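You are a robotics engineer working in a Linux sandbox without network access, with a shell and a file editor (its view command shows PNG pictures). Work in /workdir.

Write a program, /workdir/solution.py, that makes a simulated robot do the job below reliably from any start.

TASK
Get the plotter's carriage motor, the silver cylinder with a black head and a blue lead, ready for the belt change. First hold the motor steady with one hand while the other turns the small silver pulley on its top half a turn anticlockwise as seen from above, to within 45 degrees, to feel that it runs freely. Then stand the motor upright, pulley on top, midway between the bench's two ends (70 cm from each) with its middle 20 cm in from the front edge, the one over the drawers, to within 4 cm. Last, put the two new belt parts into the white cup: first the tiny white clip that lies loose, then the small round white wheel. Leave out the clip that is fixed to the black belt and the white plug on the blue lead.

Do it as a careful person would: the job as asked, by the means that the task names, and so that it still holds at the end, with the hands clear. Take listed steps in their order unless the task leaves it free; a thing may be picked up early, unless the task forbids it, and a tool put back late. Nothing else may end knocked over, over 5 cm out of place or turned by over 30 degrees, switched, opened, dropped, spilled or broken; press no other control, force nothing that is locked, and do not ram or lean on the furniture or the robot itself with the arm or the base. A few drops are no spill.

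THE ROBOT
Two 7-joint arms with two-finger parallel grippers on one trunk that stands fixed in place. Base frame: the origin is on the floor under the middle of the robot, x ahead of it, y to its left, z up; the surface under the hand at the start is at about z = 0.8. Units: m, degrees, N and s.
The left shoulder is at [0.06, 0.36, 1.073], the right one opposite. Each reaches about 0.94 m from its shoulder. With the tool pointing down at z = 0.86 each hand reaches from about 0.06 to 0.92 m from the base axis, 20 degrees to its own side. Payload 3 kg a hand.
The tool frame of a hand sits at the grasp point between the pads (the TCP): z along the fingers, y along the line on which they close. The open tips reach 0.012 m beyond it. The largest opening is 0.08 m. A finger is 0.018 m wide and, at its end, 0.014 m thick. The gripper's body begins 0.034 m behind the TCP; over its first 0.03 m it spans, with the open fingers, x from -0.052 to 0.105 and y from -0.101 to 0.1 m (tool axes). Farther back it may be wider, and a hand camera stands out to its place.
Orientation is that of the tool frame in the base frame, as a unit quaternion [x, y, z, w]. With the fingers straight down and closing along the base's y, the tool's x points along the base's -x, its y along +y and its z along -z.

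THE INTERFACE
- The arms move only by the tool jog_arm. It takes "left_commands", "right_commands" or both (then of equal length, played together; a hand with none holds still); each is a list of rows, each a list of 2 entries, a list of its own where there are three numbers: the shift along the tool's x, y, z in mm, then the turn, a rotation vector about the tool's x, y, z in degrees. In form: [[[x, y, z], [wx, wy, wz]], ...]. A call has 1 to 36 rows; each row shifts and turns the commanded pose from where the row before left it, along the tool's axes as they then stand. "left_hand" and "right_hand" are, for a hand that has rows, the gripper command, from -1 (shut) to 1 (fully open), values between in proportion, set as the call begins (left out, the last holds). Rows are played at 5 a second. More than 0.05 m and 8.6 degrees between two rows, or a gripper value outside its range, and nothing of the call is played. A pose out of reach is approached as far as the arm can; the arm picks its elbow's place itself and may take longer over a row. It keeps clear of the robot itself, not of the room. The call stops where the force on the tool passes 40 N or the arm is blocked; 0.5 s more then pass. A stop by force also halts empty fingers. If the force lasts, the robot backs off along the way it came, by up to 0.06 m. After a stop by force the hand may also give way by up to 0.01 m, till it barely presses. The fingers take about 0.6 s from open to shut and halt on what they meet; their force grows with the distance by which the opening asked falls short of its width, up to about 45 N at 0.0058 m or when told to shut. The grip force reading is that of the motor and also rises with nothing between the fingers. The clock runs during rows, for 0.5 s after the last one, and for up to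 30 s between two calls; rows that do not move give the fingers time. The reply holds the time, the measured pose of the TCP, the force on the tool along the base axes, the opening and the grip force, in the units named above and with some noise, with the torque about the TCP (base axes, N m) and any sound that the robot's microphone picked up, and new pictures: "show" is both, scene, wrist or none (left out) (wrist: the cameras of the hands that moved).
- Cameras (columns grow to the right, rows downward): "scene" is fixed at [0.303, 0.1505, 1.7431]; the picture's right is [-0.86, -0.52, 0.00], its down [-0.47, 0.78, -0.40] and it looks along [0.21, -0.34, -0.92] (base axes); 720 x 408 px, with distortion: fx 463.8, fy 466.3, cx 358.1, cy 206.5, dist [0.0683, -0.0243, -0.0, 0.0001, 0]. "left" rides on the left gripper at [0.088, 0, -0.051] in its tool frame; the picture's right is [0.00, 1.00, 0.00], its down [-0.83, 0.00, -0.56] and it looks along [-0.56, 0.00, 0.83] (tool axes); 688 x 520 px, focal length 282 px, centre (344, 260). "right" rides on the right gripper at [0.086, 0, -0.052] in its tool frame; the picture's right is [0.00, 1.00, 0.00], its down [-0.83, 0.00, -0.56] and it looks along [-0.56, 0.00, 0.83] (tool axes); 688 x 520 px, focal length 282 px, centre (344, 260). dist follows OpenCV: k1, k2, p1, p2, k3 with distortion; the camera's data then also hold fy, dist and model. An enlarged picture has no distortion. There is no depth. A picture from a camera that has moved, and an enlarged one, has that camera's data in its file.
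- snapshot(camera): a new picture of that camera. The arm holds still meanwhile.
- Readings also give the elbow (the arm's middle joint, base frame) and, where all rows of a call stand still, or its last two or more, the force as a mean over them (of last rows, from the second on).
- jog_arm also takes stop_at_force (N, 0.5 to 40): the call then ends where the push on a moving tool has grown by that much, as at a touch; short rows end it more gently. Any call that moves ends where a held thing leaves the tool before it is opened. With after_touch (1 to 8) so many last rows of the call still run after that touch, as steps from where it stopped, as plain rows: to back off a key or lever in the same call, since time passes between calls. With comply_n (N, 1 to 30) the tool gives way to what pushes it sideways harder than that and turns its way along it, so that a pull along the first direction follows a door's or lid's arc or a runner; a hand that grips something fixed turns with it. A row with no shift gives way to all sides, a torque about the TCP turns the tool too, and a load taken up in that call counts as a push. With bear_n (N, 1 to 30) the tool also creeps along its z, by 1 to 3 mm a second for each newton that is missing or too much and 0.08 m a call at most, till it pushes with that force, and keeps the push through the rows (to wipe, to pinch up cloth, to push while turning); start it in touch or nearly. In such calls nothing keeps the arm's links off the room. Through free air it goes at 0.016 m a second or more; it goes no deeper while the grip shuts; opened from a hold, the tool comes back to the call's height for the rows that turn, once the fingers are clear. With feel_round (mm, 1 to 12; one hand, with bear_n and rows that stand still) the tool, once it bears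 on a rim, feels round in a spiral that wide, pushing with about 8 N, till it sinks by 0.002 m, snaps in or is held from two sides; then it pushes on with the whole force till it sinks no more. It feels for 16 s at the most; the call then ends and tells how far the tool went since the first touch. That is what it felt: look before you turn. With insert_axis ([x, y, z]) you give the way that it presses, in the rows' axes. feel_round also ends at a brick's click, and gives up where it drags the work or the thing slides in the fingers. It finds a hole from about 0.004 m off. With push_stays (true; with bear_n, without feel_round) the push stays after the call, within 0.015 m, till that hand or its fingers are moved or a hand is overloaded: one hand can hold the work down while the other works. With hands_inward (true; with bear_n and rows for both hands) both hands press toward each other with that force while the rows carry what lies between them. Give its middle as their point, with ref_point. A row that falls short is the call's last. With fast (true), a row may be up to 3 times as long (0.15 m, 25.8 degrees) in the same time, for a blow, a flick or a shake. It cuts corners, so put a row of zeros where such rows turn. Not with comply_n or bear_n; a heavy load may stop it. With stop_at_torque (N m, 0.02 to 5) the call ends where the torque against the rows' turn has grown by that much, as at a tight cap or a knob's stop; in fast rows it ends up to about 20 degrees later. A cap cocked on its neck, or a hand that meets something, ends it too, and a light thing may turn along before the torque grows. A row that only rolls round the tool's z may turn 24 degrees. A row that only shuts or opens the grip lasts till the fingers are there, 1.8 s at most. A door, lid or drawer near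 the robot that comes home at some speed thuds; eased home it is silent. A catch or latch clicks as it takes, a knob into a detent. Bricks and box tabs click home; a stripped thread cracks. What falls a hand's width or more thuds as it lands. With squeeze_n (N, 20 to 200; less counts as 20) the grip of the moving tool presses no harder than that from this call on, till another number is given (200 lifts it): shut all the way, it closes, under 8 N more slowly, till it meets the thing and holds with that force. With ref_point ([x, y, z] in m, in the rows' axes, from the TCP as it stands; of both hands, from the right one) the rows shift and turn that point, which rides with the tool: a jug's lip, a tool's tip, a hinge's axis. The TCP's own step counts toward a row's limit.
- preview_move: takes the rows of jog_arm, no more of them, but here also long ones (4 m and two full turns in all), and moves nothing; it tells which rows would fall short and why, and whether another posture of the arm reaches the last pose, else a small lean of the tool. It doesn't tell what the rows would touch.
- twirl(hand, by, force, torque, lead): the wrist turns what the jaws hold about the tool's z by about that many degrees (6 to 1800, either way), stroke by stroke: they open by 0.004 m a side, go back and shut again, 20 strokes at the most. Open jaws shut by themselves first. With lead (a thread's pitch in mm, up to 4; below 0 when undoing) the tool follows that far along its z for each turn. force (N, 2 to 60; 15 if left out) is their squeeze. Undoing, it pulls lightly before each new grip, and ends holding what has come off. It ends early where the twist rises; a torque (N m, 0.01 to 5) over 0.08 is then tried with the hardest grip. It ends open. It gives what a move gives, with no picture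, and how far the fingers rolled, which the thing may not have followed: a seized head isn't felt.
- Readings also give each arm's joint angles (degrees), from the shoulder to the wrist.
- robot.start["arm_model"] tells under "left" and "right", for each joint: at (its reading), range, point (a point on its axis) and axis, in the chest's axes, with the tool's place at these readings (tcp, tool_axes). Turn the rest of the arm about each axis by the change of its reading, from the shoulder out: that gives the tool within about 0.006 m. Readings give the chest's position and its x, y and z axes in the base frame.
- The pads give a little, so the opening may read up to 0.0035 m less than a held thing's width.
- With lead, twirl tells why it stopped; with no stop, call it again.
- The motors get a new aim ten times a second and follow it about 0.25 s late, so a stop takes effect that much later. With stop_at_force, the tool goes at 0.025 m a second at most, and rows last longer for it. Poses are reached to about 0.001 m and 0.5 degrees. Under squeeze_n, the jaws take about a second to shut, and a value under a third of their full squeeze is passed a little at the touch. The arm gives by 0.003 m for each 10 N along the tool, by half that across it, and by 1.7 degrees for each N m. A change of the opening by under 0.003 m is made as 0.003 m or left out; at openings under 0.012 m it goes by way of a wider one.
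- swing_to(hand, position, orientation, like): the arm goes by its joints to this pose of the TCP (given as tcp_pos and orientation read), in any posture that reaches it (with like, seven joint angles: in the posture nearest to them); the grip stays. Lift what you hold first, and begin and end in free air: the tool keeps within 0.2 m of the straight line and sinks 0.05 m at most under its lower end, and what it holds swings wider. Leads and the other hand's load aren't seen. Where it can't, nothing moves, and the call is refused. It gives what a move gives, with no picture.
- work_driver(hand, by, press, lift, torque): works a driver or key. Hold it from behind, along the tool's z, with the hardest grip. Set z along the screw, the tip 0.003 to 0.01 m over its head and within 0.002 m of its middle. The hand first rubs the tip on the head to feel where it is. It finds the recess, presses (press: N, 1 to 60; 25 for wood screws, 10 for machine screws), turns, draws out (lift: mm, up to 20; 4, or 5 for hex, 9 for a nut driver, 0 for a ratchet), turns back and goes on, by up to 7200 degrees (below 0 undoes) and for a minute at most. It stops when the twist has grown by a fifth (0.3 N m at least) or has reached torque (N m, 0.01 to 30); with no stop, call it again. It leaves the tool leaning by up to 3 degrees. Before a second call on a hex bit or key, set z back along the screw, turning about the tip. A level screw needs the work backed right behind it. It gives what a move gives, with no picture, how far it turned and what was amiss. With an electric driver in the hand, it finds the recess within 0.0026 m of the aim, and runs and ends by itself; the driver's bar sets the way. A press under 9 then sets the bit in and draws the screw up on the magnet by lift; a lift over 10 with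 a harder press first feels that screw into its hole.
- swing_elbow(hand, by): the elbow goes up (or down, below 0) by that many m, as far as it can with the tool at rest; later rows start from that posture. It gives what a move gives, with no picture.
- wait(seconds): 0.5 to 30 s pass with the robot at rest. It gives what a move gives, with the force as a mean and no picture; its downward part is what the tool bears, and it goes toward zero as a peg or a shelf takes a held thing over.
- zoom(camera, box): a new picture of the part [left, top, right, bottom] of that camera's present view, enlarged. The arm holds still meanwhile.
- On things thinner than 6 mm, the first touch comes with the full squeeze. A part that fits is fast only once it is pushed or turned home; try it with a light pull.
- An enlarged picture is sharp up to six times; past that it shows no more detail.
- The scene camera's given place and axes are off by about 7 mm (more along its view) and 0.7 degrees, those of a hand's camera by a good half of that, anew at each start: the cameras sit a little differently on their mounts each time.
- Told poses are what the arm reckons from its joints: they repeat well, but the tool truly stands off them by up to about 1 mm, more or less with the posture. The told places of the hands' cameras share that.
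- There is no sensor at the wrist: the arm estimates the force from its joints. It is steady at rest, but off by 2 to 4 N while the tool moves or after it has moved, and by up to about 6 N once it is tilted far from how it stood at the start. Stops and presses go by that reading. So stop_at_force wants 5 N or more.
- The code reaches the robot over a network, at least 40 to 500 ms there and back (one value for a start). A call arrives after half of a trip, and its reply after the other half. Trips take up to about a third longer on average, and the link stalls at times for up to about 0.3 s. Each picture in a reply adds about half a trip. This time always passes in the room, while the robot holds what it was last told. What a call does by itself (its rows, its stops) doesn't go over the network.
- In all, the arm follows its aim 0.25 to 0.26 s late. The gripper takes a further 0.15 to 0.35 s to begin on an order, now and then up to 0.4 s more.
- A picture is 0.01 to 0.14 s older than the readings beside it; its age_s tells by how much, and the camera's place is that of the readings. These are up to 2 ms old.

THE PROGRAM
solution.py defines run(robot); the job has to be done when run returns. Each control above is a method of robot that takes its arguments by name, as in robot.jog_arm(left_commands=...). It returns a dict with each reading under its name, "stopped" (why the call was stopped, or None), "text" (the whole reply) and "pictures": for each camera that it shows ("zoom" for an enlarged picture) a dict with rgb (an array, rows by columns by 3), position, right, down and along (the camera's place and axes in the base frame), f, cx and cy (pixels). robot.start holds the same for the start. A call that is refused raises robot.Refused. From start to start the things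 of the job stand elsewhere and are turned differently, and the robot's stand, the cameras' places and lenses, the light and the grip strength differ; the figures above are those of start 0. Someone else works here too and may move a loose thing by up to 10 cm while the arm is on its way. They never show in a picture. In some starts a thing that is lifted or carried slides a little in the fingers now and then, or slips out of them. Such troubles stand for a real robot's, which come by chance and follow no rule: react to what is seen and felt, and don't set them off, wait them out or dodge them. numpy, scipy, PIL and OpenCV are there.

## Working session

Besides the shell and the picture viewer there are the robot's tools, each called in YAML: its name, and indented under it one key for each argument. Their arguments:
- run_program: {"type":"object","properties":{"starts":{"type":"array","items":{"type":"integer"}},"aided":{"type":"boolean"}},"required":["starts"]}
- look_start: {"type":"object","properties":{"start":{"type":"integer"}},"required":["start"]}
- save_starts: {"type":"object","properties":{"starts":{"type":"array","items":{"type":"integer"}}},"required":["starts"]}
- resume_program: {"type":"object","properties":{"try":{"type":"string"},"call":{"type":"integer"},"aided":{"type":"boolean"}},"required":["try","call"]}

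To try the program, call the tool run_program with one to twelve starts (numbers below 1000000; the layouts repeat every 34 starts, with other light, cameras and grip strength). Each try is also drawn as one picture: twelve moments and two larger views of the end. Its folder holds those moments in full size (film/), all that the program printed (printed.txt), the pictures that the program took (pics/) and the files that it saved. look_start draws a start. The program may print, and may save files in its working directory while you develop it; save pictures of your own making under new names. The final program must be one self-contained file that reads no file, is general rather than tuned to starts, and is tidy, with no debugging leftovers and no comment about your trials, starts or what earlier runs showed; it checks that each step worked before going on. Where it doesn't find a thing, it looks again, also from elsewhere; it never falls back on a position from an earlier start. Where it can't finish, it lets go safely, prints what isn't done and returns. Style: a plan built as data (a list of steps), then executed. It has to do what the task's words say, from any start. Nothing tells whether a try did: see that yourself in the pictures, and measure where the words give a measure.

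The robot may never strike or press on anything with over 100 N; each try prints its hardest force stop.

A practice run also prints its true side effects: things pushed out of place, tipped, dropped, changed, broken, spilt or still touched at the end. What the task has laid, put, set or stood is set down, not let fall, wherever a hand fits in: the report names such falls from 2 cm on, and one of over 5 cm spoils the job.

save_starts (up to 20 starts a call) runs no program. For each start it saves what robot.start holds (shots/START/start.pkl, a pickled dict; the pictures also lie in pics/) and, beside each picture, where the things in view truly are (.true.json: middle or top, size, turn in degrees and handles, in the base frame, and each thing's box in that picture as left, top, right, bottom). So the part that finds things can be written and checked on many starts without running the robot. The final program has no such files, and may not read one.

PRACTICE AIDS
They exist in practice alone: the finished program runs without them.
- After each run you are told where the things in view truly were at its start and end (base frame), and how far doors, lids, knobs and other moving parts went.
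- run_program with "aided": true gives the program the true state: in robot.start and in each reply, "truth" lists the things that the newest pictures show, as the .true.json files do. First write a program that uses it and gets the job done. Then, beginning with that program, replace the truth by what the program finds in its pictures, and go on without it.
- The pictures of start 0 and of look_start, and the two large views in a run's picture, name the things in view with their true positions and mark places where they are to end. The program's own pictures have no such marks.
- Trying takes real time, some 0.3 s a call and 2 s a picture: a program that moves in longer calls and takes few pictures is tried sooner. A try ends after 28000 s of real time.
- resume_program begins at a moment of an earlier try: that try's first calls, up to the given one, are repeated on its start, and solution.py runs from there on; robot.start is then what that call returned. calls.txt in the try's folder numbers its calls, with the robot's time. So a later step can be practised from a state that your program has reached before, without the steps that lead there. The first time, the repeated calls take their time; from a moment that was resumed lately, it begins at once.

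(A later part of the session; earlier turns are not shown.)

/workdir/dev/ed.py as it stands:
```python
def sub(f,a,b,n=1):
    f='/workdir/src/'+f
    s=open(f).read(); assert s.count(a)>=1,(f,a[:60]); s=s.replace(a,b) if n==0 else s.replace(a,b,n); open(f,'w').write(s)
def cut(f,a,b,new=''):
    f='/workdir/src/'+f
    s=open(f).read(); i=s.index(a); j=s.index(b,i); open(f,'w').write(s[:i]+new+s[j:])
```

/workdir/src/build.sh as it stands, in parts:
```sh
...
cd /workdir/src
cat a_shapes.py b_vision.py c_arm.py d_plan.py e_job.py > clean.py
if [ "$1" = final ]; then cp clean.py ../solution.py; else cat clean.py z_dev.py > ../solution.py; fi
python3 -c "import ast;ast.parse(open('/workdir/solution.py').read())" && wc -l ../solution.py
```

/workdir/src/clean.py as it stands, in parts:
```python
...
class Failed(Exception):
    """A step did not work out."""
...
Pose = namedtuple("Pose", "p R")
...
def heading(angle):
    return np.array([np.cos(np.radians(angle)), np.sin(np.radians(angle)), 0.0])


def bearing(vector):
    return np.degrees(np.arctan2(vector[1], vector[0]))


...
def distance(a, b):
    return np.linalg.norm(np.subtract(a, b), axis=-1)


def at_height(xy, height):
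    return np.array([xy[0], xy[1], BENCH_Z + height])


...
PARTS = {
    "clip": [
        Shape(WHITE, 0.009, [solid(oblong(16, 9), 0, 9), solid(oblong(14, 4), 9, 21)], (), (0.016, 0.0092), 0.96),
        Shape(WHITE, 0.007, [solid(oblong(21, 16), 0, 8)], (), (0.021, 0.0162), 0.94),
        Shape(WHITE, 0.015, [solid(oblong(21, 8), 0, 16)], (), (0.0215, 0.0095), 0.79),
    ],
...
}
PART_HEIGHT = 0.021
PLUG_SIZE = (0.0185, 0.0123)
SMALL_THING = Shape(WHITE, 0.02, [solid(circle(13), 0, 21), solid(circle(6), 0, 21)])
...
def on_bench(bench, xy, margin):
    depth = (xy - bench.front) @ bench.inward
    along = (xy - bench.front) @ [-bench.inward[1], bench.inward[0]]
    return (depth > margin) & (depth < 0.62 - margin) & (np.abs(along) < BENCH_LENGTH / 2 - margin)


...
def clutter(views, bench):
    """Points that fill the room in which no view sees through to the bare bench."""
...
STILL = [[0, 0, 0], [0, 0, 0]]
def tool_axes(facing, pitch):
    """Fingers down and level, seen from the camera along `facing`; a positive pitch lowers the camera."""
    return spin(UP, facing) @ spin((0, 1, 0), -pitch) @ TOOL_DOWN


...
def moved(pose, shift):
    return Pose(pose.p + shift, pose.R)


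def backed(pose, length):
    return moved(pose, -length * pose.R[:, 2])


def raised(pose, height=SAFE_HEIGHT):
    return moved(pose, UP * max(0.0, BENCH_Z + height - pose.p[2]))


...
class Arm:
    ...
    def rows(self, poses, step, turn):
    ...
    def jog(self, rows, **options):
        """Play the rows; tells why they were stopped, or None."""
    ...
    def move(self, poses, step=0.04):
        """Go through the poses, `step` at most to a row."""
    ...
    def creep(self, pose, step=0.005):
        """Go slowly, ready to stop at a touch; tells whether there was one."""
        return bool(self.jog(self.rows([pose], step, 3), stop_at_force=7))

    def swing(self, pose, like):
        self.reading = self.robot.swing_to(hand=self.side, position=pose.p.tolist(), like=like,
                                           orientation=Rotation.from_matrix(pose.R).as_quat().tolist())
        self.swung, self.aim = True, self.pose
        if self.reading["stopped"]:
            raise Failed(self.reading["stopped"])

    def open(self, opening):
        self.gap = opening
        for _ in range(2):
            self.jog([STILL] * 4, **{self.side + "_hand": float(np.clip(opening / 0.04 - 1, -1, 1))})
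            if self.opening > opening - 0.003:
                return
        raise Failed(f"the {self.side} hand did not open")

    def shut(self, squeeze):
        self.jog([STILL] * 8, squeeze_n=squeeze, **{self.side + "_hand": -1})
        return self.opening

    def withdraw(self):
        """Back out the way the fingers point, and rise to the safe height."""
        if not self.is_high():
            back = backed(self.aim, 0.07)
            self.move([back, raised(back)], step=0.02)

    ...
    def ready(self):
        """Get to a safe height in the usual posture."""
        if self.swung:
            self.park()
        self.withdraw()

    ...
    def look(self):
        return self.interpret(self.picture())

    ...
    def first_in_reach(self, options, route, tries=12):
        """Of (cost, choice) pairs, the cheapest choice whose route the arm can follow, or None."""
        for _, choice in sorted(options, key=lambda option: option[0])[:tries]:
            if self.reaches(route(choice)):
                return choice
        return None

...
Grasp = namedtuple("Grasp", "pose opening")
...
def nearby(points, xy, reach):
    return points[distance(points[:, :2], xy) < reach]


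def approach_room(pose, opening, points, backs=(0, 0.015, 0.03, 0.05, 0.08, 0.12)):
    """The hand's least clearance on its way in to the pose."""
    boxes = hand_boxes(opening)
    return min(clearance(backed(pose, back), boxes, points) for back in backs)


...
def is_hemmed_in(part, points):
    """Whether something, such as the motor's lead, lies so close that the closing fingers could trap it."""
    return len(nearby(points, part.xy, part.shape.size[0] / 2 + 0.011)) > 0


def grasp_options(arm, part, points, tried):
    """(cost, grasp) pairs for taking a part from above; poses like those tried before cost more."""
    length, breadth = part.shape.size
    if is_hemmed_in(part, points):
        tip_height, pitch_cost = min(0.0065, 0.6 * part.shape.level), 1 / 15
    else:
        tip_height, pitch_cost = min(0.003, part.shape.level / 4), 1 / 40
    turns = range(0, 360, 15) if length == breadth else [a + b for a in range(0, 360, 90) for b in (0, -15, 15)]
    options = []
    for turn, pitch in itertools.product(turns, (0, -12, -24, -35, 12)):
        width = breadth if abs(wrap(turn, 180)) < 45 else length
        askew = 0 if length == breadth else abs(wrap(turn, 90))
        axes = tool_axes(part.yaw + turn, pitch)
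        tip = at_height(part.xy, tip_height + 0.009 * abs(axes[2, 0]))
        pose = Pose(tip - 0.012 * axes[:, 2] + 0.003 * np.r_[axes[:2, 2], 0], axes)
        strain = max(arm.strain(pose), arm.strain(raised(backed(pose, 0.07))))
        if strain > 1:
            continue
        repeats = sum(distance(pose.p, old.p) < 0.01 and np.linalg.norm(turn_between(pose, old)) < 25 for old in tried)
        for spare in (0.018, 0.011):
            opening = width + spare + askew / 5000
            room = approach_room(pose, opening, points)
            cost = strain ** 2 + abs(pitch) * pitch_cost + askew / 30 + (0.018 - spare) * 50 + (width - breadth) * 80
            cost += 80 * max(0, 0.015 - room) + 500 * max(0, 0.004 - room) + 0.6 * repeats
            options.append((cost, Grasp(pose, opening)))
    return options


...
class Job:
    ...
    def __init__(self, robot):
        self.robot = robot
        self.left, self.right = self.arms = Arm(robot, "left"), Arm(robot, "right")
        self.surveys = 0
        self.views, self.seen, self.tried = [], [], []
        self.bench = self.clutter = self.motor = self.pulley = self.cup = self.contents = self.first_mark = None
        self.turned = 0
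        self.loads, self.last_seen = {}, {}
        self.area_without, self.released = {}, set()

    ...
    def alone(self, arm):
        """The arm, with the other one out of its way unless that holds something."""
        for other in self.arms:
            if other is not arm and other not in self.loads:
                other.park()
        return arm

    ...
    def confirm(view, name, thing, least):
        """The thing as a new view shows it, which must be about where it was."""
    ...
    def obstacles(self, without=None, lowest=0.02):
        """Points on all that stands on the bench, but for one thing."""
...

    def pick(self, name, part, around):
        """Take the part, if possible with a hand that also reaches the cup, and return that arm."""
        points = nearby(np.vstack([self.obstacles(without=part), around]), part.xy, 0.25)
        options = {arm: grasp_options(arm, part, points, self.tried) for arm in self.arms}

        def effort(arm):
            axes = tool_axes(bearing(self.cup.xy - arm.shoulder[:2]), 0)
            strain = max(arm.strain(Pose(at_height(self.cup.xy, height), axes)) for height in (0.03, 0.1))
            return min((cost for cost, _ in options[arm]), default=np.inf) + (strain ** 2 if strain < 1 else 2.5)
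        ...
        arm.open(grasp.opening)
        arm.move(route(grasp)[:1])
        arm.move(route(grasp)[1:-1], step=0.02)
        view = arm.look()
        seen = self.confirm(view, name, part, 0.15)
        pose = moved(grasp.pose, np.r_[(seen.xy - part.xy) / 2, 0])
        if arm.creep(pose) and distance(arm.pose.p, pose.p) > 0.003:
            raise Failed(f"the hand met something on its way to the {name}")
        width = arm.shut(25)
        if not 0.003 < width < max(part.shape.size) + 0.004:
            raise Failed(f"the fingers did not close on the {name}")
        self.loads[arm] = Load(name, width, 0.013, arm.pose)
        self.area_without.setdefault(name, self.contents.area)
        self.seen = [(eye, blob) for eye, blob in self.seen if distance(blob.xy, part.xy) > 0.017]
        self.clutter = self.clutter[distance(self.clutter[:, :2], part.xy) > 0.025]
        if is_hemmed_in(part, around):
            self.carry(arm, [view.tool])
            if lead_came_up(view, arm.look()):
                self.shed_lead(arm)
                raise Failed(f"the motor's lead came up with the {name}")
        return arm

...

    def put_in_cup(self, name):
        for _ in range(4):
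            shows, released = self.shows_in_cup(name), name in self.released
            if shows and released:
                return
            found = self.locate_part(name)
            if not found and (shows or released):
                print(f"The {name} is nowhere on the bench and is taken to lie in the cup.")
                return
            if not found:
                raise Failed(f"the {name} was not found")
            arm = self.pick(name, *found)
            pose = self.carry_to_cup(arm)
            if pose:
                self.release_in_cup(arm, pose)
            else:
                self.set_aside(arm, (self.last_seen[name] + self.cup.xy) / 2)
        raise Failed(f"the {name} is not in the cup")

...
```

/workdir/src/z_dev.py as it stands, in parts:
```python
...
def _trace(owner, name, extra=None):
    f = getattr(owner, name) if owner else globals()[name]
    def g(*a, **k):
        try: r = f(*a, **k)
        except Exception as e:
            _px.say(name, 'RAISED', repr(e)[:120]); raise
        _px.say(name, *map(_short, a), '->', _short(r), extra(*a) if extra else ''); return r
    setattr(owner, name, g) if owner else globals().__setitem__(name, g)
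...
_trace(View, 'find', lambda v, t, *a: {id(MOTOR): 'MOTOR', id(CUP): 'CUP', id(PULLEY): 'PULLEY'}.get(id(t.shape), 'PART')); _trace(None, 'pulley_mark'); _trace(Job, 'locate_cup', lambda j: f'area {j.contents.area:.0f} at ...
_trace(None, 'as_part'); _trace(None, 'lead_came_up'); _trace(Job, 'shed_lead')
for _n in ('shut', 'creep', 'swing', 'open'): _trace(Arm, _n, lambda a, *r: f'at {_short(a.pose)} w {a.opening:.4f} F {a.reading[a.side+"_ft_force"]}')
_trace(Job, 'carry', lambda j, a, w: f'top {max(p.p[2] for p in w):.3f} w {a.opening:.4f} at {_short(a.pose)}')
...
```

```bash
cd /workdir/dev; cp -r ../src /tmp/src_017; PYTHONPATH=. python3 - <<'E'
from ed import *
sub('a_shapes.py','''PART_HEIGHT = 0.021
''','''FLAT_WHEEL = PARTS["wheel"][0]
PART_HEIGHT = 0.021
''')
sub('d_plan.py','''def grasp_options(arm''','''def way_into_open(bench, part, points):
    """The best shift that takes a part away from the points round it without running into any, or None."""
    def room(shift):
        return distance(points[:, :2], part.xy + shift[:2]).min()

    now = room(np.zeros(3))
    shifts = [length * heading(angle) for length in (0.012, 0.024, 0.036) for angle in range(0, 360, 15)]
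    shifts = [shift for shift in shifts if on_bench(bench, part.xy + shift[:2], 0.05) and room(shift) > now + 0.005
              and min(room(share * shift) for share in (0.25, 0.5, 0.75)) > now - 0.002]
    return max(shifts, key=lambda shift: min(room(shift), 0.04) - 0.1 * np.linalg.norm(shift), default=None)


def slide_options(arm, part, shift, points):
    """(cost, grasp) pairs for setting the shut fingertips on a part's top, with room to slide it by the shift."""
    options = []
    for facing in range(0, 360, 15):
        pose = Pose(at_height(part.xy, part.shape.level + 0.013), tool_axes(facing, 0))
        way = [moved(pose, share * shift) for share in (0, 0.5, 1)]
        strain = max(arm.strain(stop) for stop in (*way, *map(raised, way)))
        room = min(approach_room(stop, 0, points) for stop in way)
        if strain < 1 and room > 0.006:
            options.append((strain ** 2 + 80 * max(0, 0.015 - room), Grasp(pose, 0)))
    return options


def grasp_options(arm''')
sub('c_arm.py','''    def swing(self, pose, like):''','''    def drag(self, shift):
        """Bear lightly on what is under the fingertips and take it along."""
        self.jog([STILL] * 6 + self.rows([moved(self.aim, shift)], 0.003, 3), bear_n=7)
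        self.aim = self.pose

    def swing(self, pose, like):''')
cut('e_job.py','    def pick(self, name, part, around):','        width = arm.shut(25)','''    def approach(self, name, part, options):
        """Bring the first hand that can reach one of its options to the part; returns it and its last view."""
        def route(grasp):
            return [raised(backed(grasp.pose, 0.12)), backed(grasp.pose, 0.12), backed(grasp.pose, 0.06), grasp.pose]

        for arm in options:
            self.alone(arm).ready()
            grasp = arm.first_in_reach(options[arm], route)
            if grasp:
                break
        else:
            raise Failed(f"the {name} is out of reach")
        self.tried.append(grasp.pose)
        arm.open(grasp.opening)
        arm.move(route(grasp)[:1])
        arm.move(route(grasp)[1:-1], step=0.02)
        view = arm.look()
        seen = self.confirm(view, name, part, 0.15)
        pose = moved(grasp.pose, np.r_[(seen.xy - part.xy) / 2, 0])
        if arm.creep(pose) and distance(arm.pose.p, pose.p) > 0.003:
            raise Failed(f"the hand met something on its way to the {name}")
        return arm, view

    def forget(self, part):
        self.seen = [(eye, blob) for eye, blob in self.seen if distance(blob.xy, part.xy) > 0.017]
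        self.clutter = self.clutter[distance(self.clutter[:, :2], part.xy) > 0.025]

    def slide_clear(self, name, part, around):
        """Slide the wheel out of a bend of the lead, which would lie in its groove; tells whether that was done."""
        if part.shape is not FLAT_WHEEL or not is_hemmed_in(part, around) or self.slides == 3:
            return False
        points = nearby(np.vstack([self.obstacles(without=part, lowest=0), around]), part.xy, 0.25)
        shift = way_into_open(self.bench, part, points)
        if shift is None:
            return False
        arms = sorted(self.arms, key=lambda a: distance(a.shoulder[:2], part.xy))
        options = {arm: slide_options(arm, part, shift, points) for arm in arms}
        if not any(options.values()):
            return False
        self.slides += 1
        arm = self.approach(name, part, options)[0]
        arm.drag(shift)
        arm.withdraw()
        self.forget(part)
        return True

    def pick(self, name, part, around):
        """Take the part, if possible with a hand that also reaches the cup, and return that arm."""
        points = nearby(np.vstack([self.obstacles(without=part), around]), part.xy, 0.25)
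        options = {arm: grasp_options(arm, part, points, self.tried) for arm in self.arms}

        def effort(arm):
            axes = tool_axes(bearing(self.cup.xy - arm.shoulder[:2]), 0)
            strain = max(arm.strain(Pose(at_height(self.cup.xy, height), axes)) for height in (0.03, 0.1))
            return min((cost for cost, _ in options[arm]), default=np.inf) + (strain ** 2 if strain < 1 else 2.5)

        arm, view = self.approach(name, part, {arm: options[arm] for arm in sorted(self.arms, key=effort)})
''')
sub('e_job.py','''        self.seen = [(eye, blob) for eye, blob in self.seen if distance(blob.xy, part.xy) > 0.017]
        self.clutter = self.clutter[distance(self.clutter[:, :2], part.xy) > 0.025]
        if is_hemmed_in(part, around):''','''        self.forget(part)
        if is_hemmed_in(part, around):''')
sub('e_job.py','''        self.turned = 0
''','''        self.turned = self.slides = 0
''')
sub('e_job.py','''    def put_in_cup(self, name):
        for _ in range(4):''','''    def put_in_cup(self, name):
        for _ in range(6):''')
sub('e_job.py','''            arm = self.pick(name, *found)
''','''            if self.slide_clear(name, *found):
                continue
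            arm = self.pick(name, *found)
''')
sub('z_dev.py',"_trace(Job, 'shed_lead')","_trace(Job, 'shed_lead'); _trace(None, 'way_into_open'); _trace(Job, 'slide_clear')")
sub('z_dev.py',"('shut', 'creep', 'swing', 'open')","('shut', 'creep', 'swing', 'open', 'drag')")
E
cd ../src; ./build.sh; awk 'length>120' clean.py
```

```text
1584 ../solution.py
```

run_program:
  starts: [1043,1077,1111,1081,1063,1151]
  aided: true

```text
start 1043: the program ran to its end; ended at 408 s after 240 calls; force stops 0; side effects: none; picture: runs/018_start1043/film.png
truly, at the start (base frame, m): carriage motor middle [0.648, -0.016, 0.859], turned -90.0 degrees; motor pulley middle [0.633, -0.006, 0.92], turned to -0.0 degrees (shut 0.0, open 360.0); service bench top [0.67, 0.02, 0.8], turned -90.0 degrees; spare belt clip middle [0.763, -0.106, 0.81], turned -28.0 degrees; rinsing cup middle [0.564, -0.265, 0.828], turned 139.0 degrees; spare idler pulley middle [0.551, 0.118, 0.807], turned -2.0 degrees; left mount screw middle [0.627, 0.016, 0.908], turned -90.0 degrees; motor lead plug middle [0.492, 0.119, 0.806], turned 90.0 degrees; rear mount screw middle [0.664, 0.008, 0.908], turned -90.0 degrees; right mount screw middle [0.64, -0.024, 0.908], turned -90.0 degrees; motor lead middle [0.61, 0.097, 0.803]; tension spring middle [0.686, -0.029, 0.912], turned -90.0 degrees; sponge middle [0.685, 0.3, 0.816]; star screwdriver middle [0.484, -0.4, 0.813], turned -90.0 degrees; volts dial middle [0.844, 0.305, 0.861], turned to 0.0 degrees (shut 0.0, open 240.0); middle bench drawer middle [0.51, 0.02, 0.691], slid to 0.0 (shut 0.0, open 0.33)
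truly, at the end (base frame, m): carriage motor middle [0.556, 0.012, 0.859], turned -75.0 degrees; motor pulley middle [0.539, 0.018, 0.92], turned to 177.7 degrees (shut 0.0, open 360.0); service bench top [0.67, 0.02, 0.8], turned -90.0 degrees; spare belt clip middle [0.555, -0.273, 0.814], turned -50.0 degrees; rinsing cup middle [0.564, -0.265, 0.828], turned 139.0 degrees; spare idler pulley middle [0.576, -0.257, 0.814], turned -38.0 degrees; cover screw middle [0.52, -0.603, 0.807], turned -135.0 degrees; steel parts dish middle [0.53, -0.6, 0.813], turned -90.0 degrees; cover screw middle [0.539, -0.578, 0.807], turned -130.0 degrees; cover screw middle [0.54, -0.619, 0.807], turned 100.0 degrees; foam swab middle [0.548, -0.483, 0.806], turned -90.0 degrees; star screwdriver middle [0.484, -0.4, 0.813], turned -90.0 degrees
truly, parts that move: motor pulley turns from 0 (shut) to 360 (open) degrees: -0 at the start, -0.6 to 177.7 on the way, 177.7 at the end; volts dial turns from 0 (shut) to 240 (open) degrees: 0 at the start, 0 to 0 on the way, 0 at the end; middle bench drawer slides from 0 (shut) to 330 (open) mm: 0 at the start, 0 to 0 on the way, 0 at the end; tester power switch turns from -12 (shut) to 12 (open) degrees: -12 at the start, -12 to -12 on the way, -12 at the end; right bench drawer slides from 0 (shut) to 330 (open) mm: 0 at the start, 0 to 0 on the way, 0 at the end
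put the clip into the cup: stopped in row 10 (right hand): the held thing left the tool; the commanded pose is now the measured one
put the clip into the cup: stopped in row 8 (right hand): the held thing left the tool; the commanded pose is now the measured one
The job is done.
clock 408 calls 241 real 721

start 1077: the program ran to its end; ended at 405 s after 218 calls; force stops 0; side effects: none; picture: runs/018_start1077/film.png
truly, at the start (base frame, m): carriage motor middle [0.648, -0.016, 0.859], turned -90.0 degrees; motor pulley middle [0.633, -0.006, 0.92], turned to -0.0 degrees (shut 0.0, open 360.0); service bench top [0.67, 0.02, 0.8], turned -90.0 degrees; spare belt clip middle [0.763, -0.106, 0.81], turned -28.0 degrees; rinsing cup middle [0.564, -0.265, 0.828], turned 139.0 degrees; spare idler pulley middle [0.551, 0.118, 0.807], turned -2.0 degrees; left mount screw middle [0.627, 0.016, 0.908], turned -90.0 degrees; rear mount screw middle [0.664, 0.008, 0.908], turned -90.0 degrees; sponge middle [0.685, 0.3, 0.816]; right mount screw middle [0.64, -0.024, 0.908], turned -90.0 degrees; tension spring middle [0.686, -0.029, 0.912], turned -90.0 degrees; motor lead middle [0.61, 0.097, 0.803]; volts dial middle [0.844, 0.305, 0.861], turned to 0.0 degrees (shut 0.0, open 240.0); motor lead plug middle [0.492, 0.119, 0.806], turned 90.0 degrees; star screwdriver middle [0.484, -0.4, 0.813], turned -90.0 degrees; tester power switch middle [0.839, 0.361, 0.855], turned to -12.0 degrees (shut -12.0, open 12.0)
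truly, at the end (base frame, m): carriage motor middle [0.548, 0.017, 0.859], turned -90.0 degrees; motor pulley middle [0.533, 0.027, 0.92], turned to 174.4 degrees (shut 0.0, open 360.0); service bench top [0.67, 0.02, 0.8], turned -90.0 degrees; spare belt clip middle [0.568, -0.253, 0.814], turned -20.0 degrees; rinsing cup middle [0.562, -0.265, 0.828], turned 138.0 degrees; spare idler pulley middle [0.554, -0.278, 0.811], turned 14.0 degrees; cover screw middle [0.52, -0.603, 0.807], turned -135.0 degrees; steel parts dish middle [0.53, -0.6, 0.813], turned -90.0 degrees; cover screw middle [0.539, -0.578, 0.807], turned -130.0 degrees; cover screw middle [0.54, -0.619, 0.807], turned 100.0 degrees; foam swab middle [0.548, -0.483, 0.806], turned -90.0 degrees; star screwdriver middle [0.484, -0.4, 0.813], turned -90.0 degrees
truly, parts that move: motor pulley turns from 0 (shut) to 360 (open) degrees: -0 at the start, -0.4 to 174.4 on the way, 174.4 at the end; volts dial turns from 0 (shut) to 240 (open) degrees: 0 at the start, 0 to 0 on the way, 0 at the end; tester power switch turns from -12 (shut) to 12 (open) degrees: -12 at the start, -12 to -12 on the way, -12 at the end; middle bench drawer slides from 0 (shut) to 330 (open) mm: 0 at the start, 0 to 0 on the way, 0 at the end; right bench drawer slides from 0 (shut) to 330 (open) mm: 0 at the start, 0 to 0 on the way, 0 at the end
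put the wheel into the cup: stopped in row 24 (right hand): the held thing left the tool; the commanded pose is now the measured one
The job is done.
clock 405 calls 219 real 705

start 1111: the program ran to its end; ended at 343 s after 200 calls; force stops 0; side effects: none; picture: runs/018_start1111/film.png
truly, at the start (base frame, m): carriage motor middle [0.648, -0.016, 0.859], turned -90.0 degrees; motor pulley middle [0.633, -0.006, 0.92], turned to -0.0 degrees (shut 0.0, open 360.0); service bench top [0.67, 0.02, 0.8], turned -90.0 degrees; spare belt clip middle [0.763, -0.106, 0.81], turned -28.0 degrees; rinsing cup middle [0.564, -0.265, 0.828], turned 139.0 degrees; spare idler pulley middle [0.551, 0.118, 0.807], turned -2.0 degrees; left mount screw middle [0.627, 0.016, 0.908], turned -90.0 degrees; rear mount screw middle [0.664, 0.008, 0.908], turned -90.0 degrees; right mount screw middle [0.64, -0.024, 0.908], turned -90.0 degrees; star screwdriver middle [0.484, -0.4, 0.813], turned -90.0 degrees; tension spring middle [0.686, -0.029, 0.912], turned -90.0 degrees; motor lead plug middle [0.492, 0.119, 0.806], turned 90.0 degrees; felt oiler middle [0.628, -0.455, 0.807], turned -87.0 degrees; motor lead middle [0.61, 0.097, 0.803]; foam swab middle [0.548, -0.483, 0.806], turned -90.0 degrees; sponge middle [0.685, 0.3, 0.816]
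truly, at the end (base frame, m): carriage motor middle [0.546, 0.014, 0.859], turned -90.0 degrees; motor pulley middle [0.532, 0.024, 0.92], turned to 178.7 degrees (shut 0.0, open 360.0); service bench top [0.67, 0.02, 0.8], turned -90.0 degrees; spare belt clip middle [0.574, -0.245, 0.814], turned -30.0 degrees; rinsing cup middle [0.565, -0.265, 0.828], turned 139.0 degrees; spare idler pulley middle [0.559, -0.266, 0.811], turned -48.0 degrees; cover screw middle [0.52, -0.603, 0.807], turned -135.0 degrees; steel parts dish middle [0.53, -0.6, 0.813], turned -90.0 degrees; cover screw middle [0.539, -0.578, 0.807], turned -130.0 degrees; cover screw middle [0.54, -0.619, 0.807], turned 100.0 degrees; foam swab middle [0.548, -0.483, 0.806], turned -90.0 degrees; star screwdriver middle [0.484, -0.4, 0.813], turned -90.0 degrees
truly, parts that move: motor pulley turns from 0 (shut) to 360 (open) degrees: -0 at the start, -0.2 to 178.8 on the way, 178.7 at the end; volts dial turns from 0 (shut) to 240 (open) degrees: 0 at the start, 0 to 0 on the way, 0 at the end; tester power switch turns from -12 (shut) to 12 (open) degrees: -12 at the start, -12 to -12 on the way, -12 at the end; middle bench drawer slides from 0 (shut) to 330 (open) mm: 0 at the start, 0 to 0 on the way, 0 at the end; right bench drawer slides from 0 (shut) to 330 (open) mm: 0 at the start, 0 to 0 on the way, 0 at the end; left bench drawer slides from 0 (shut) to 330 (open) mm: 0 at the start, 0 to 0 on the way, 0 at the end
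The job is done.
clock 343 calls 201 real 634

start 1081: the program ran to its end; ended at 323 s after 192 calls; force stops 0; side effects: none; picture: runs/018_start1081/film.png
truly, at the start (base frame, m): carriage motor middle [0.648, -0.066, 0.859], turned -90.0 degrees; motor pulley middle [0.633, -0.056, 0.92], turned to -0.0 degrees (shut 0.0, open 360.0); service bench top [0.67, -0.03, 0.8], turned -90.0 degrees; spare belt clip middle [0.614, -0.409, 0.81], turned -17.0 degrees; rinsing cup middle [0.541, -0.301, 0.828], turned 114.0 degrees; spare idler pulley middle [0.551, 0.076, 0.807], turned -15.0 degrees; left mount screw middle [0.627, -0.034, 0.908], turned -90.0 degrees; rear mount screw middle [0.664, -0.042, 0.908], turned -90.0 degrees; right mount screw middle [0.64, -0.074, 0.908], turned -90.0 degrees; tension spring middle [0.686, -0.079, 0.912], turned -90.0 degrees; motor lead middle [0.61, 0.047, 0.803]; sponge middle [0.685, 0.25, 0.816]; motor lead plug middle [0.491, 0.068, 0.806], turned 88.0 degrees; volts dial middle [0.844, 0.255, 0.861], turned to 0.0 degrees (shut 0.0, open 240.0); star screwdriver middle [0.484, -0.45, 0.813], turned -90.0 degrees; tester power switch middle [0.839, 0.311, 0.855], turned to -12.0 degrees (shut -12.0, open 12.0)
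truly, at the end (base frame, m): carriage motor middle [0.551, -0.032, 0.859], turned -90.0 degrees; motor pulley middle [0.537, -0.022, 0.92], turned to 176.2 degrees (shut 0.0, open 360.0); service bench top [0.67, -0.03, 0.8], turned -90.0 degrees; spare belt clip middle [0.536, -0.312, 0.814], turned -10.0 degrees; rinsing cup middle [0.541, -0.301, 0.828], turned 114.0 degrees; spare idler pulley middle [0.544, -0.281, 0.811], turned 18.0 degrees; star screwdriver middle [0.484, -0.45, 0.813], turned -90.0 degrees; cover screw middle [0.52, -0.653, 0.807], turned -135.0 degrees; foam swab middle [0.548, -0.533, 0.806], turned -90.0 degrees; steel parts dish middle [0.53, -0.65, 0.813], turned -90.0 degrees; cover screw middle [0.539, -0.628, 0.807], turned -130.0 degrees; cover screw middle [0.54, -0.669, 0.807], turned 100.0 degrees; felt oiler middle [0.628, -0.505, 0.807], turned -87.0 degrees
truly, parts that move: motor pulley turns from 0 (shut) to 360 (open) degrees: -0 at the start, -0.5 to 176.2 on the way, 176.2 at the end; volts dial turns from 0 (shut) to 240 (open) degrees: 0 at the start, 0 to 0 on the way, 0 at the end; tester power switch turns from -12 (shut) to 12 (open) degrees: -12 at the start, -12 to -12 on the way, -12 at the end; middle bench drawer slides from 0 (shut) to 330 (open) mm: 0 at the start, 0 to 0 on the way, 0 at the end
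The job is done.
clock 323 calls 193 real 607

start 1063: the program ran to its end; ended at 255 s after 168 calls; force stops 0; side effects: none; picture: runs/018_start1063/film.png
truly, at the start (base frame, m): carriage motor middle [0.598, -0.066, 0.859], turned -90.0 degrees; motor pulley middle [0.583, -0.056, 0.92], turned to -0.0 degrees (shut 0.0, open 360.0); service bench top [0.62, -0.03, 0.8], turned -90.0 degrees; spare belt clip middle [0.46, -0.359, 0.81], turned 20.0 degrees; rinsing cup middle [0.567, -0.244, 0.828], turned -176.0 degrees; spare idler pulley middle [0.486, 0.052, 0.807], turned 167.0 degrees; left mount screw middle [0.577, -0.034, 0.908], turned -90.0 degrees; rear mount screw middle [0.614, -0.042, 0.908], turned -90.0 degrees; right mount screw middle [0.59, -0.074, 0.908], turned -90.0 degrees; star screwdriver middle [0.434, -0.45, 0.813], turned -90.0 degrees; felt oiler middle [0.578, -0.505, 0.807], turned -87.0 degrees; tension spring middle [0.636, -0.079, 0.912], turned -90.0 degrees; foam swab middle [0.498, -0.533, 0.806], turned -90.0 degrees; motor lead middle [0.561, 0.048, 0.803]; motor lead plug middle [0.442, 0.069, 0.806], turned 90.0 degrees; sponge middle [0.635, 0.25, 0.816]
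truly, at the end (base frame, m): carriage motor middle [0.503, -0.044, 0.859], turned -90.0 degrees; motor pulley middle [0.489, -0.034, 0.92], turned to 180.7 degrees (shut 0.0, open 360.0); service bench top [0.62, -0.03, 0.8], turned -90.0 degrees; spare belt clip middle [0.574, -0.253, 0.814], turned 28.0 degrees; rinsing cup middle [0.568, -0.243, 0.828], turned -177.0 degrees; spare idler pulley middle [0.56, -0.228, 0.811], turned -176.0 degrees; star screwdriver middle [0.434, -0.45, 0.813], turned -90.0 degrees; foam swab middle [0.498, -0.533, 0.806], turned -90.0 degrees; cover screw middle [0.47, -0.653, 0.807], turned -135.0 degrees; cover screw middle [0.489, -0.628, 0.807], turned -130.0 degrees; steel parts dish middle [0.48, -0.65, 0.813], turned -90.0 degrees; cover screw middle [0.49, -0.669, 0.807], turned 100.0 degrees; felt oiler middle [0.578, -0.505, 0.807], turned -87.0 degrees
truly, parts that move: motor pulley turns from 0 (shut) to 360 (open) degrees: -0 at the start, -0 to 180.7 on the way, 180.7 at the end; volts dial turns from 0 (shut) to 240 (open) degrees: 0 at the start, 0 to 0 on the way, 0 at the end; tester power switch turns from -12 (shut) to 12 (open) degrees: -12 at the start, -12 to -12 on the way, -12 at the end; middle bench drawer slides from 0 (shut) to 330 (open) mm: 0 at the start, 0 to 0 on the way, 0 at the end; right bench drawer slides from 0 (shut) to 330 (open) mm: 0 at the start, 0 to 0 on the way, 0 at the end; left bench drawer slides from 0 (shut) to 330 (open) mm: 0 at the start, 0 to 0 on the way, 0 at the end
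The job is done.
clock 255 calls 169 real 506

start 1151: the program ran to its end; ended at 267 s after 170 calls; force stops 0; side effects: none; picture: runs/018_start1151/film.png
truly, at the start (base frame, m): carriage motor middle [0.597, -0.066, 0.859], turned -90.0 degrees; motor pulley middle [0.583, -0.056, 0.92], turned to -0.0 degrees (shut 0.0, open 360.0); service bench top [0.62, -0.03, 0.8], turned -90.0 degrees; spare belt clip middle [0.571, -0.287, 0.81], turned -63.0 degrees; rinsing cup middle [0.611, -0.194, 0.828], turned 128.0 degrees; spare idler pulley middle [0.49, 0.068, 0.807], turned -88.0 degrees; rear mount screw middle [0.614, -0.042, 0.908], turned -90.0 degrees; left mount screw middle [0.577, -0.034, 0.908], turned -90.0 degrees; tension spring middle [0.636, -0.08, 0.912], turned -90.0 degrees; right mount screw middle [0.59, -0.074, 0.908], turned -90.0 degrees; volts dial middle [0.794, 0.255, 0.861], turned to 0.0 degrees (shut 0.0, open 240.0); sponge middle [0.635, 0.25, 0.816]; motor lead middle [0.559, 0.049, 0.808]; lid middle [0.935, 0.08, 0.943], turned -90.0 degrees; star screwdriver middle [0.434, -0.45, 0.813], turned -90.0 degrees; tester power switch middle [0.789, 0.311, 0.855], turned to -12.0 degrees (shut -12.0, open 12.0)
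truly, at the end (base frame, m): carriage motor middle [0.501, -0.032, 0.859], turned -90.0 degrees; motor pulley middle [0.486, -0.022, 0.92], turned to 178.1 degrees (shut 0.0, open 360.0); service bench top [0.62, -0.03, 0.8], turned -90.0 degrees; spare belt clip middle [0.618, -0.189, 0.814], turned -52.0 degrees; rinsing cup middle [0.61, -0.195, 0.828], turned 127.0 degrees; spare idler pulley middle [0.609, -0.209, 0.815], turned -77.0 degrees; star screwdriver middle [0.434, -0.45, 0.813], turned -90.0 degrees; foam swab middle [0.497, -0.533, 0.806], turned -90.0 degrees; cover screw middle [0.47, -0.653, 0.807], turned -135.0 degrees; cover screw middle [0.489, -0.628, 0.807], turned -130.0 degrees; steel parts dish middle [0.48, -0.65, 0.813], turned -90.0 degrees; cover screw middle [0.49, -0.669, 0.807], turned 100.0 degrees; felt oiler middle [0.578, -0.505, 0.807], turned -87.0 degrees
truly, parts that move: motor pulley turns from 0 (shut) to 360 (open) degrees: -0 at the start, -0 to 178.1 on the way, 178.1 at the end; volts dial turns from 0 (shut) to 240 (open) degrees: 0 at the start, 0 to 0 on the way, 0 at the end; tester power switch turns from -12 (shut) to 12 (open) degrees: -12 at the start, -12 to -12 on the way, -12 at the end; middle bench drawer slides from 0 (shut) to 330 (open) mm: 0 at the start, 0 to 0 on the way, 0 at the end; right bench drawer slides from 0 (shut) to 330 (open) mm: 0 at the start, 0 to 0 on the way, 0 at the end; left bench drawer slides from 0 (shut) to 330 (open) mm: 0 at the start, 0 to 0 on the way, 0 at the end
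The job is done.
clock 267 calls 171 real 514
```

```bash
cd /workdir/runs; for r in 018_*; do echo == $r; awk '/locate_part _ wheel/{f=1} f' $r/log.txt | grep -E "way_into|drag|slide_clear|lead_came|TRUTH (spare idler|motor lead plug|carriage)|STOP|RAISED|locate_part" | cut -c1-150 | head -14; done
```

```text
== 018_start1043
[189 304s] locate_part _ wheel -> (T(0.5498,0.1188,76,s0.88),<227>) 
[189 304s] way_into_open ([0.34  0.016],[1. 0.]) T(0.5498,0.1188,76,s0.88) <2438> -> [0.    0.036 0.   ] 
[198 328s]    TRUTH spare idler pulley [0.55, 0.154, 0.807] -6.0 0 moved 34
[198 328s]    TRUTH motor lead plug [0.476, 0.124, 0.806] 100.0 90 moved 6
[198 328s] drag left [0.    0.036 0.   ] -> None at P(0.550,0.154,0.826,f-75,p0) w 0.0000 F [-0.9, -1.6, 8.5]
[199 331s] slide_clear _ wheel T(0.5498,0.1188,76,s0.88) <227> -> True 
[214 350s] locate_part _ wheel -> (T(0.5502,0.1539,135,s0.96),<155>) 
[214 350s] slide_clear _ wheel T(0.5502,0.1539,135,s0.96) <155> -> False 
[223 373s]    TRUTH spare idler pulley [0.551, 0.155, 0.807] -6.0 1 moved 2
[225 383s]    TRUTH spare idler pulley [0.567, -0.263, 0.872] -16.0 1 moved 423
[227 386s]    TRUTH spare idler pulley [0.568, -0.263, 0.833] -16.0 1 moved 39
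[228 387s]    TRUTH spare idler pulley [0.568, -0.262, 0.828] -20.0 25 moved 5
[229 388s]    TRUTH spare idler pulley [0.576, -0.257, 0.814] -38.0 108 moved 17
== 018_start1063
[141 204s] locate_part _ wheel -> (T(0.4851,0.0526,90,s0.98),<227>) 
[141 204s] way_into_open ([ 0.294 -0.038],[1. 0.]) T(0.4851,0.0526,90,s0.98) <2168> -> [-0.0208 -0.012   0.    ] 
[141 204s] slide_clear _ wheel T(0.4851,0.0526,90,s0.98) <227> -> False 
[149 223s]    TRUTH spare idler pulley [0.482, 0.065, 0.865] 167.0 1 moved 60
[150 223s] lead_came_up _ _ -> False 
[152 233s]    TRUTH spare idler pulley [0.628, -0.192, 0.878] -180.0 24 moved 296
[153 234s]    TRUTH spare idler pulley [0.57, -0.246, 0.878] -178.0 27 moved 79
[155 238s]    TRUTH spare idler pulley [0.561, -0.231, 0.82] -178.0 27 moved 61
[156 239s]    TRUTH spare idler pulley [0.56, -0.228, 0.811] -176.0 0 moved 10
== 018_start1077
[144 249s] locate_part _ wheel -> (T(0.5488,0.1201,135,s0.89),<216>) 
[144 249s] way_into_open ([0.34 0.02],[1. 0.]) T(0.5488,0.1201,135,s0.89) <2373> -> [0.    0.036 0.   ] 
[153 278s]    TRUTH spare idler pulley [0.55, 0.155, 0.807] -6.0 0 moved 34
[153 278s]    TRUTH motor lead plug [0.478, 0.121, 0.806] 102.0 90 moved 4
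[153 278s] drag left [0.    0.036 0.   ] -> None at P(0.549,0.155,0.826,f-105,p0) w 0.0000 F [-2.3, -2.2, 5.8]
[154 280s] slide_clear _ wheel T(0.5488,0.1201,135,s0.89) <216> -> True 
[169 301s] locate_part _ wheel -> (T(0.5502,0.1568,90,s0.95),<149>) 
[169 301s] slide_clear _ wheel T(0.5502,0.1568,90,s0.95) <149> -> False 
[180 336s]    TRUTH spare idler pulley [0.717, -0.059, 0.807] -14.0 0 moved 273
[180 336s] STOP stopped in row 24 (right hand): the held thing left the tool; the commanded pose is now the measured one
[180 336s] carry RAISED Failed('stopped in row 24 (right hand): the held thing left the tool; the commanded pose is now the measured one')
[180 336s] carry_to RAISED Failed('stopped in row 24 (right hand): the held thing left the tool; the commanded pose is now the measured one')
[194 352s] locate_part _ wheel -> (T(0.7170,-0.0611,90,s0.98),[]) 
[194 352s] slide_clear _ wheel T(0.7170,-0.0611,90,s0.98) [] -> False 
== 018_start1081
[144 230s] locate_part _ wheel -> (T(0.5476,0.0794,90,s0.85),<196>) 
[144 230s] way_into_open ([ 0.342 -0.028],[1. 0.]) T(0.5476,0.0794,90,s0.85) <2596> -> [0.0093 0.0348 0.    ] 
[153 255s]    TRUTH spare idler pulley [0.56, 0.109, 0.807] -18.0 0 moved 34
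[153 255s]    TRUTH motor lead plug [0.481, 0.068, 0.806] 98.0 90 moved 2
[153 255s] drag left [0.0093 0.0348 0.    ] -> None at P(0.560,0.111,0.826,f-60,p1) w 0.0000 F [0.2, -6.4, 8.1]
[154 258s] slide_clear _ wheel T(0.5476,0.0794,90,s0.85) <196> -> True 
[167 270s] locate_part _ wheel -> (T(0.5589,0.1093,90,s0.98),<138>) 
[167 270s] slide_clear _ wheel T(0.5589,0.1093,90,s0.98) <138> -> False 
[176 298s]    TRUTH spare idler pulley [0.64, -0.243, 0.872] -40.0 0 moved 368
[177 300s]    TRUTH spare idler pulley [0.541, -0.3, 0.873] -44.0 0 moved 114
[179 303s]    TRUTH spare idler pulley [0.54, -0.3, 0.833] -44.0 0 moved 40
[180 305s]    TRUTH spare idler pulley [0.544, -0.281, 0.811] 18.0 180 moved 29
== 018_start1111
[148 236s] locate_part _ wheel -> (T(0.5494,0.1194,45,s0.90),<202>) 
[148 236s] way_into_open ([0.338 0.018],[1. 0.]) T(0.5494,0.1194,45,s0.90) <2404> -> [0.    0.036 0.   ] 
[157 261s]    TRUTH spare idler pulley [0.549, 0.156, 0.807] -6.0 0 moved 35
[157 261s]    TRUTH motor lead plug [0.478, 0.122, 0.806] 101.0 90 moved 5
[157 261s] drag left [0.    0.036 0.   ] -> None at P(0.547,0.154,0.826,f-75,p-0) w 0.0000 F [0.2, -2.2, 5.0]
[158 264s] slide_clear _ wheel T(0.5494,0.1194,45,s0.90) <202> -> True 
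[173 283s] locate_part _ wheel -> (T(0.5468,0.1553,180,s0.98),<137>) 
[173 283s] slide_clear _ wheel T(0.5468,0.1553,180,s0.98) <137> -> False 
[184 317s]    TRUTH spare idler pulley [0.613, -0.232, 0.871] -16.0 0 moved 399
[185 319s]    TRUTH spare idler pulley [0.567, -0.265, 0.872] -16.0 0 moved 57
[187 322s]    TRUTH spare idler pulley [0.566, -0.264, 0.832] -16.0 0 moved 40
[188 323s]    TRUTH spare idler pulley [0.559, -0.266, 0.811] -48.0 0 moved 22
== 018_start1151
[144 211s] locate_part _ wheel -> (T(0.4886,0.0674,90,s0.95),<249>) 
[144 211s] way_into_open ([ 0.292 -0.028],[1. 0.]) T(0.4886,0.0674,90,s0.95) <2546> -> [-0.017 -0.017  0.   ] 
[144 211s] slide_clear _ wheel T(0.4886,0.0674,90,s0.95) <249> -> False 
[151 236s]    TRUTH spare idler pulley [0.488, 0.068, 0.807] -88.0 0 moved 2
[152 237s]    TRUTH spare idler pulley [0.486, 0.082, 0.867] -88.0 1 moved 62
[153 237s] lead_came_up _ _ -> False 
[155 245s]    TRUTH spare idler pulley [0.608, -0.2, 0.878] -78.0 4 moved 307
[157 248s]    TRUTH spare idler pulley [0.609, -0.206, 0.834] -78.0 4 moved 44
[158 250s]    TRUTH spare idler pulley [0.61, -0.208, 0.815] -76.0 23 moved 19
```

```bash
cd /workdir/runs; awk '/motor_spot/{f=1} f' 018_start1043/log.txt | head -16 | cut -c1-190; echo; grep -l "stand the motor" */printed.txt | xargs grep -H "stand the motor" | cut -c1-170; echo; cat 01[2-8]*/printed.txt | grep ":" | sed 's/row [0-9]*/row N/' | cut -c1-120 | sort | uniq -c | sort -rn
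```

```text
[73 128s] motor_spot _ -> [0.5325 0.021 ] 
[74 131s]    TRUTH carriage motor [0.553, 0.01, 0.859] -75.0 0 moved 98
[74 131s]    TRUTH spare idler pulley [0.549, 0.12, 0.807] -5.0 0 moved 3
[74 131s]    TRUTH motor lead plug [0.481, 0.12, 0.806] 94.0 90 moved 11
[74 131s] carry _ left [7 P(0.631,-0.003,0.864,f-244,p-75)..P(0.531,0.026,0.864,f-244,p-75)] -> None top 0.864 w 0.0473 at P(0.531,0.026,0.866,f-244,p-75)
[75 132s] STOP stopped in row 3 (left hand): the force on the tool changed by as much as was asked; the commanded pose now li
[75 132s] creep left P(0.531,0.026,0.855,f-244,p-75) -> True at P(0.531,0.026,0.865,f-244,p-75) w 0.0473 F [2.4, 2.6, -1.0]
[76 134s]    TRUTH carriage motor [0.556, 0.012, 0.859] -75.0 0 moved 4
[76 134s] open left 0.0660 -> None at P(0.531,0.025,0.865,f-244,p-75) w 0.0662 F [0.7, 2.2, -1.2]
[77 137s] set_down _ left [0.5307 0.0262 0.855 ] -> None 
[78 141s] swing left P(0.350,0.550,1.150,f0,p0) (10.2000,-15.9000,8.8000,133.1000,2.7000,62.7000,17.4000) -> None at P(0.349,0.550,1.150,f-0,p-0) w 0.0664 F [-1.4, 0.2, -1.3]
[81 145s] find _ T(0.5325,0.0210,0,s0.60) 0.1300 <72> -> T(0.5385,0.0180,14,s0.81) MOTOR
[81 145s] locate _ motor _ T(0.5325,0.0210,0,s0.60) <72> -> (T(0.5385,0.0180,14,s0.81),right,_) 
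[84 155s] open left 0.0800 -> None at P(0.350,0.550,1.150,f-0,p-0) w 0.0801 F [-0.5, 1.2, -0.3]
[96 168s] open right 0.0800 -> None at P(0.348,-0.551,1.147,f0,p0) w 0.0801 F [0.8, -0.5, 0.0]
[106 176s]   preview: right hand would fall short: row 2 (row 2: the arm is stretched; short by 0.011 m and 0.0 degrees; no clear posture reaches the last pose from here; it does with the to

013_start30/printed.txt:stand the motor at its place: injected motor slip
013_start31/printed.txt:stand the motor at its place: injected motor slip
013_start32/printed.txt:stand the motor at its place: injected motor slip
013_start33/printed.txt:stand the motor at its place: injected motor slip
013_start35/printed.txt:stand the motor at its place: injected motor slip
013_start37/printed.txt:stand the motor at its place: injected motor slip
013_start38/printed.txt:stand the motor at its place: injected motor slip
013_start52/printed.txt:stand the motor at its place: injected motor slip
013_start57/printed.txt:stand the motor at its place: injected motor slip
013_start62/printed.txt:stand the motor at its place: injected motor slip

     22 put the clip into the cup: the clip slipped out
     10 stand the motor at its place: injected motor slip
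      9 put the wheel into the cup: the wheel was not found
      9 put the wheel into the cup: the wheel slipped out
      7 put the wheel into the cup: the motor's lead came up with the wheel
      6 wheel: the motor's lead came up with the wheel
      6 put the wheel into the cup: stopped in row N (right hand): the held thing left the tool; the commanded pose is now the m
      5 put the clip into the cup: stopped in row N (right hand): the held thing left the tool; the commanded pose is now the me
      5 hold the motor steady: the motor is no longer where it was
      4 put the wheel into the cup: the wheel is no longer where it was
      3 motor: the motor was not found
      2 x: stopped in row N (right hand): the force on the tool passed its limit at 41 N (the readings are from after the stop);
      2 x2: x: not found
      2 put the wheel into the cup: the fingers did not close on the wheel
      2 put the wheel into the cup: stopped in row N (left hand): the held thing left the tool; the commanded pose is now the me
      1 x: stopped in row N (right hand): the force on the tool passed its limit at 42 N (the readings are from after the stop);
      1 x2: the right hand fell short of its aim
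      1 x2: stopped in row N (right hand): the held thing left the tool; the commanded pose is now the measured one
      1 look the bench over again: the right hand fell short of its aim
      1 ValueError: high <= 0
      1 Traceback (most recent call last):
      1 Not done: x; wheel; x2; clip; motor; clear
      1 Not done: x2; clip; motor; clear
      1 Not done: put the wheel into the cup; see that the motor still stands at its place; get the hands clear
      1 Not done: motor; clear
      1     try: _run(_px)
```

```bash
cd /workdir/runs; grep -H "TRUTH carriage motor" 0*/log.txt | awk '{t=$(NF-2); y=$(NF-3); if (t>1 || y>-86 || y<-94) print}' | cut -c1-140 | head -30; ls | wc -l; du -sh /workdir/runs; df -h /workdir | tail -1
```

```text
007_start0/log.txt:[62 103s]    TRUTH carriage motor [0.604, -0.085, 0.859] -109.0 0
007_start0/log.txt:[66 114s]    TRUTH carriage motor [0.604, -0.085, 0.859] -109.0 0
007_start0/log.txt:[87 141s]    TRUTH carriage motor [0.5, -0.034, 0.862] -109.0 1
007_start0/log.txt:[88 142s]    TRUTH carriage motor [0.5, -0.035, 0.859] -109.0 0
007_start1/log.txt:[74 117s]    TRUTH carriage motor [0.548, -0.036, 0.867] -90.0 0
007_start1/log.txt:[75 118s]    TRUTH carriage motor [0.549, -0.037, 0.859] -90.0 1
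007_start3/log.txt:[69 128s]    TRUTH carriage motor [0.698, -0.016, 0.859] -90.0 0
007_start3/log.txt:[90 160s]    TRUTH carriage motor [0.605, 0.018, 0.867] -90.0 0
007_start3/log.txt:[91 162s]    TRUTH carriage motor [0.604, 0.018, 0.859] -90.0 0
007_start4/log.txt:[66 116s]    TRUTH carriage motor [0.647, -0.116, 0.859] -90.0 1
007_start4/log.txt:[87 145s]    TRUTH carriage motor [0.552, -0.084, 0.866] -90.0 0
007_start4/log.txt:[88 147s]    TRUTH carriage motor [0.552, -0.084, 0.859] -90.0 0
008_start14/log.txt:[87 167s]    TRUTH carriage motor [0.55, 0.01, 0.867] -97.0 0 moved 103
008_start14/log.txt:[88 169s]    TRUTH carriage motor [0.55, 0.01, 0.859] -97.0 0 moved 8
008_start16/log.txt:[74 143s]    TRUTH carriage motor [0.497, -0.001, 0.859] -146.0 0 moved 110
008_start20/log.txt:[54 101s]    TRUTH carriage motor [0.697, -0.036, 0.859] -72.0 0 moved 2
008_start20/log.txt:[56 107s]    TRUTH carriage motor [0.695, -0.036, 0.86] -72.0 2 moved 2
008_start20/log.txt:[57 110s]    TRUTH carriage motor [0.693, -0.037, 0.861] -72.0 3 moved 2
008_start20/log.txt:[58 112s]    TRUTH carriage motor [0.697, -0.036, 0.859] -72.0 1 moved 5
008_start20/log.txt:[60 118s]    TRUTH carriage motor [0.695, -0.035, 0.861] -72.0 3 moved 2
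008_start20/log.txt:[61 121s]    TRUTH carriage motor [0.693, -0.036, 0.861] -72.0 4 moved 2
008_start20/log.txt:[62 124s]    TRUTH carriage motor [0.697, -0.036, 0.859] -72.0 1 moved 4
008_start20/log.txt:[64 130s]    TRUTH carriage motor [0.694, -0.036, 0.861] -72.0 3 moved 2
008_start20/log.txt:[66 136s]    TRUTH carriage motor [0.697, -0.036, 0.86] -72.0 1 moved 4
008_start20/log.txt:[79 160s]    TRUTH carriage motor [0.697, -0.036, 0.859] -73.0 1 moved 2
008_start20/log.txt:[81 166s]    TRUTH carriage motor [0.695, -0.036, 0.86] -73.0 2 moved 2
008_start20/log.txt:[83 171s]    TRUTH carriage motor [0.697, -0.036, 0.86] -72.0 1 moved 3
008_start20/log.txt:[85 176s]    TRUTH carriage motor [0.695, -0.035, 0.861] -73.0 3 moved 2
008_start20/log.txt:[87 182s]    TRUTH carriage motor [0.697, -0.036, 0.86] -72.0 2 moved 3
008_start20/log.txt:[89 188s]    TRUTH carriage motor [0.694, -0.035, 0.862] -72.0 4 moved 3
117
7.0G	/workdir/runs
/dev/vda        252G  8.8G   73G  11% /
```

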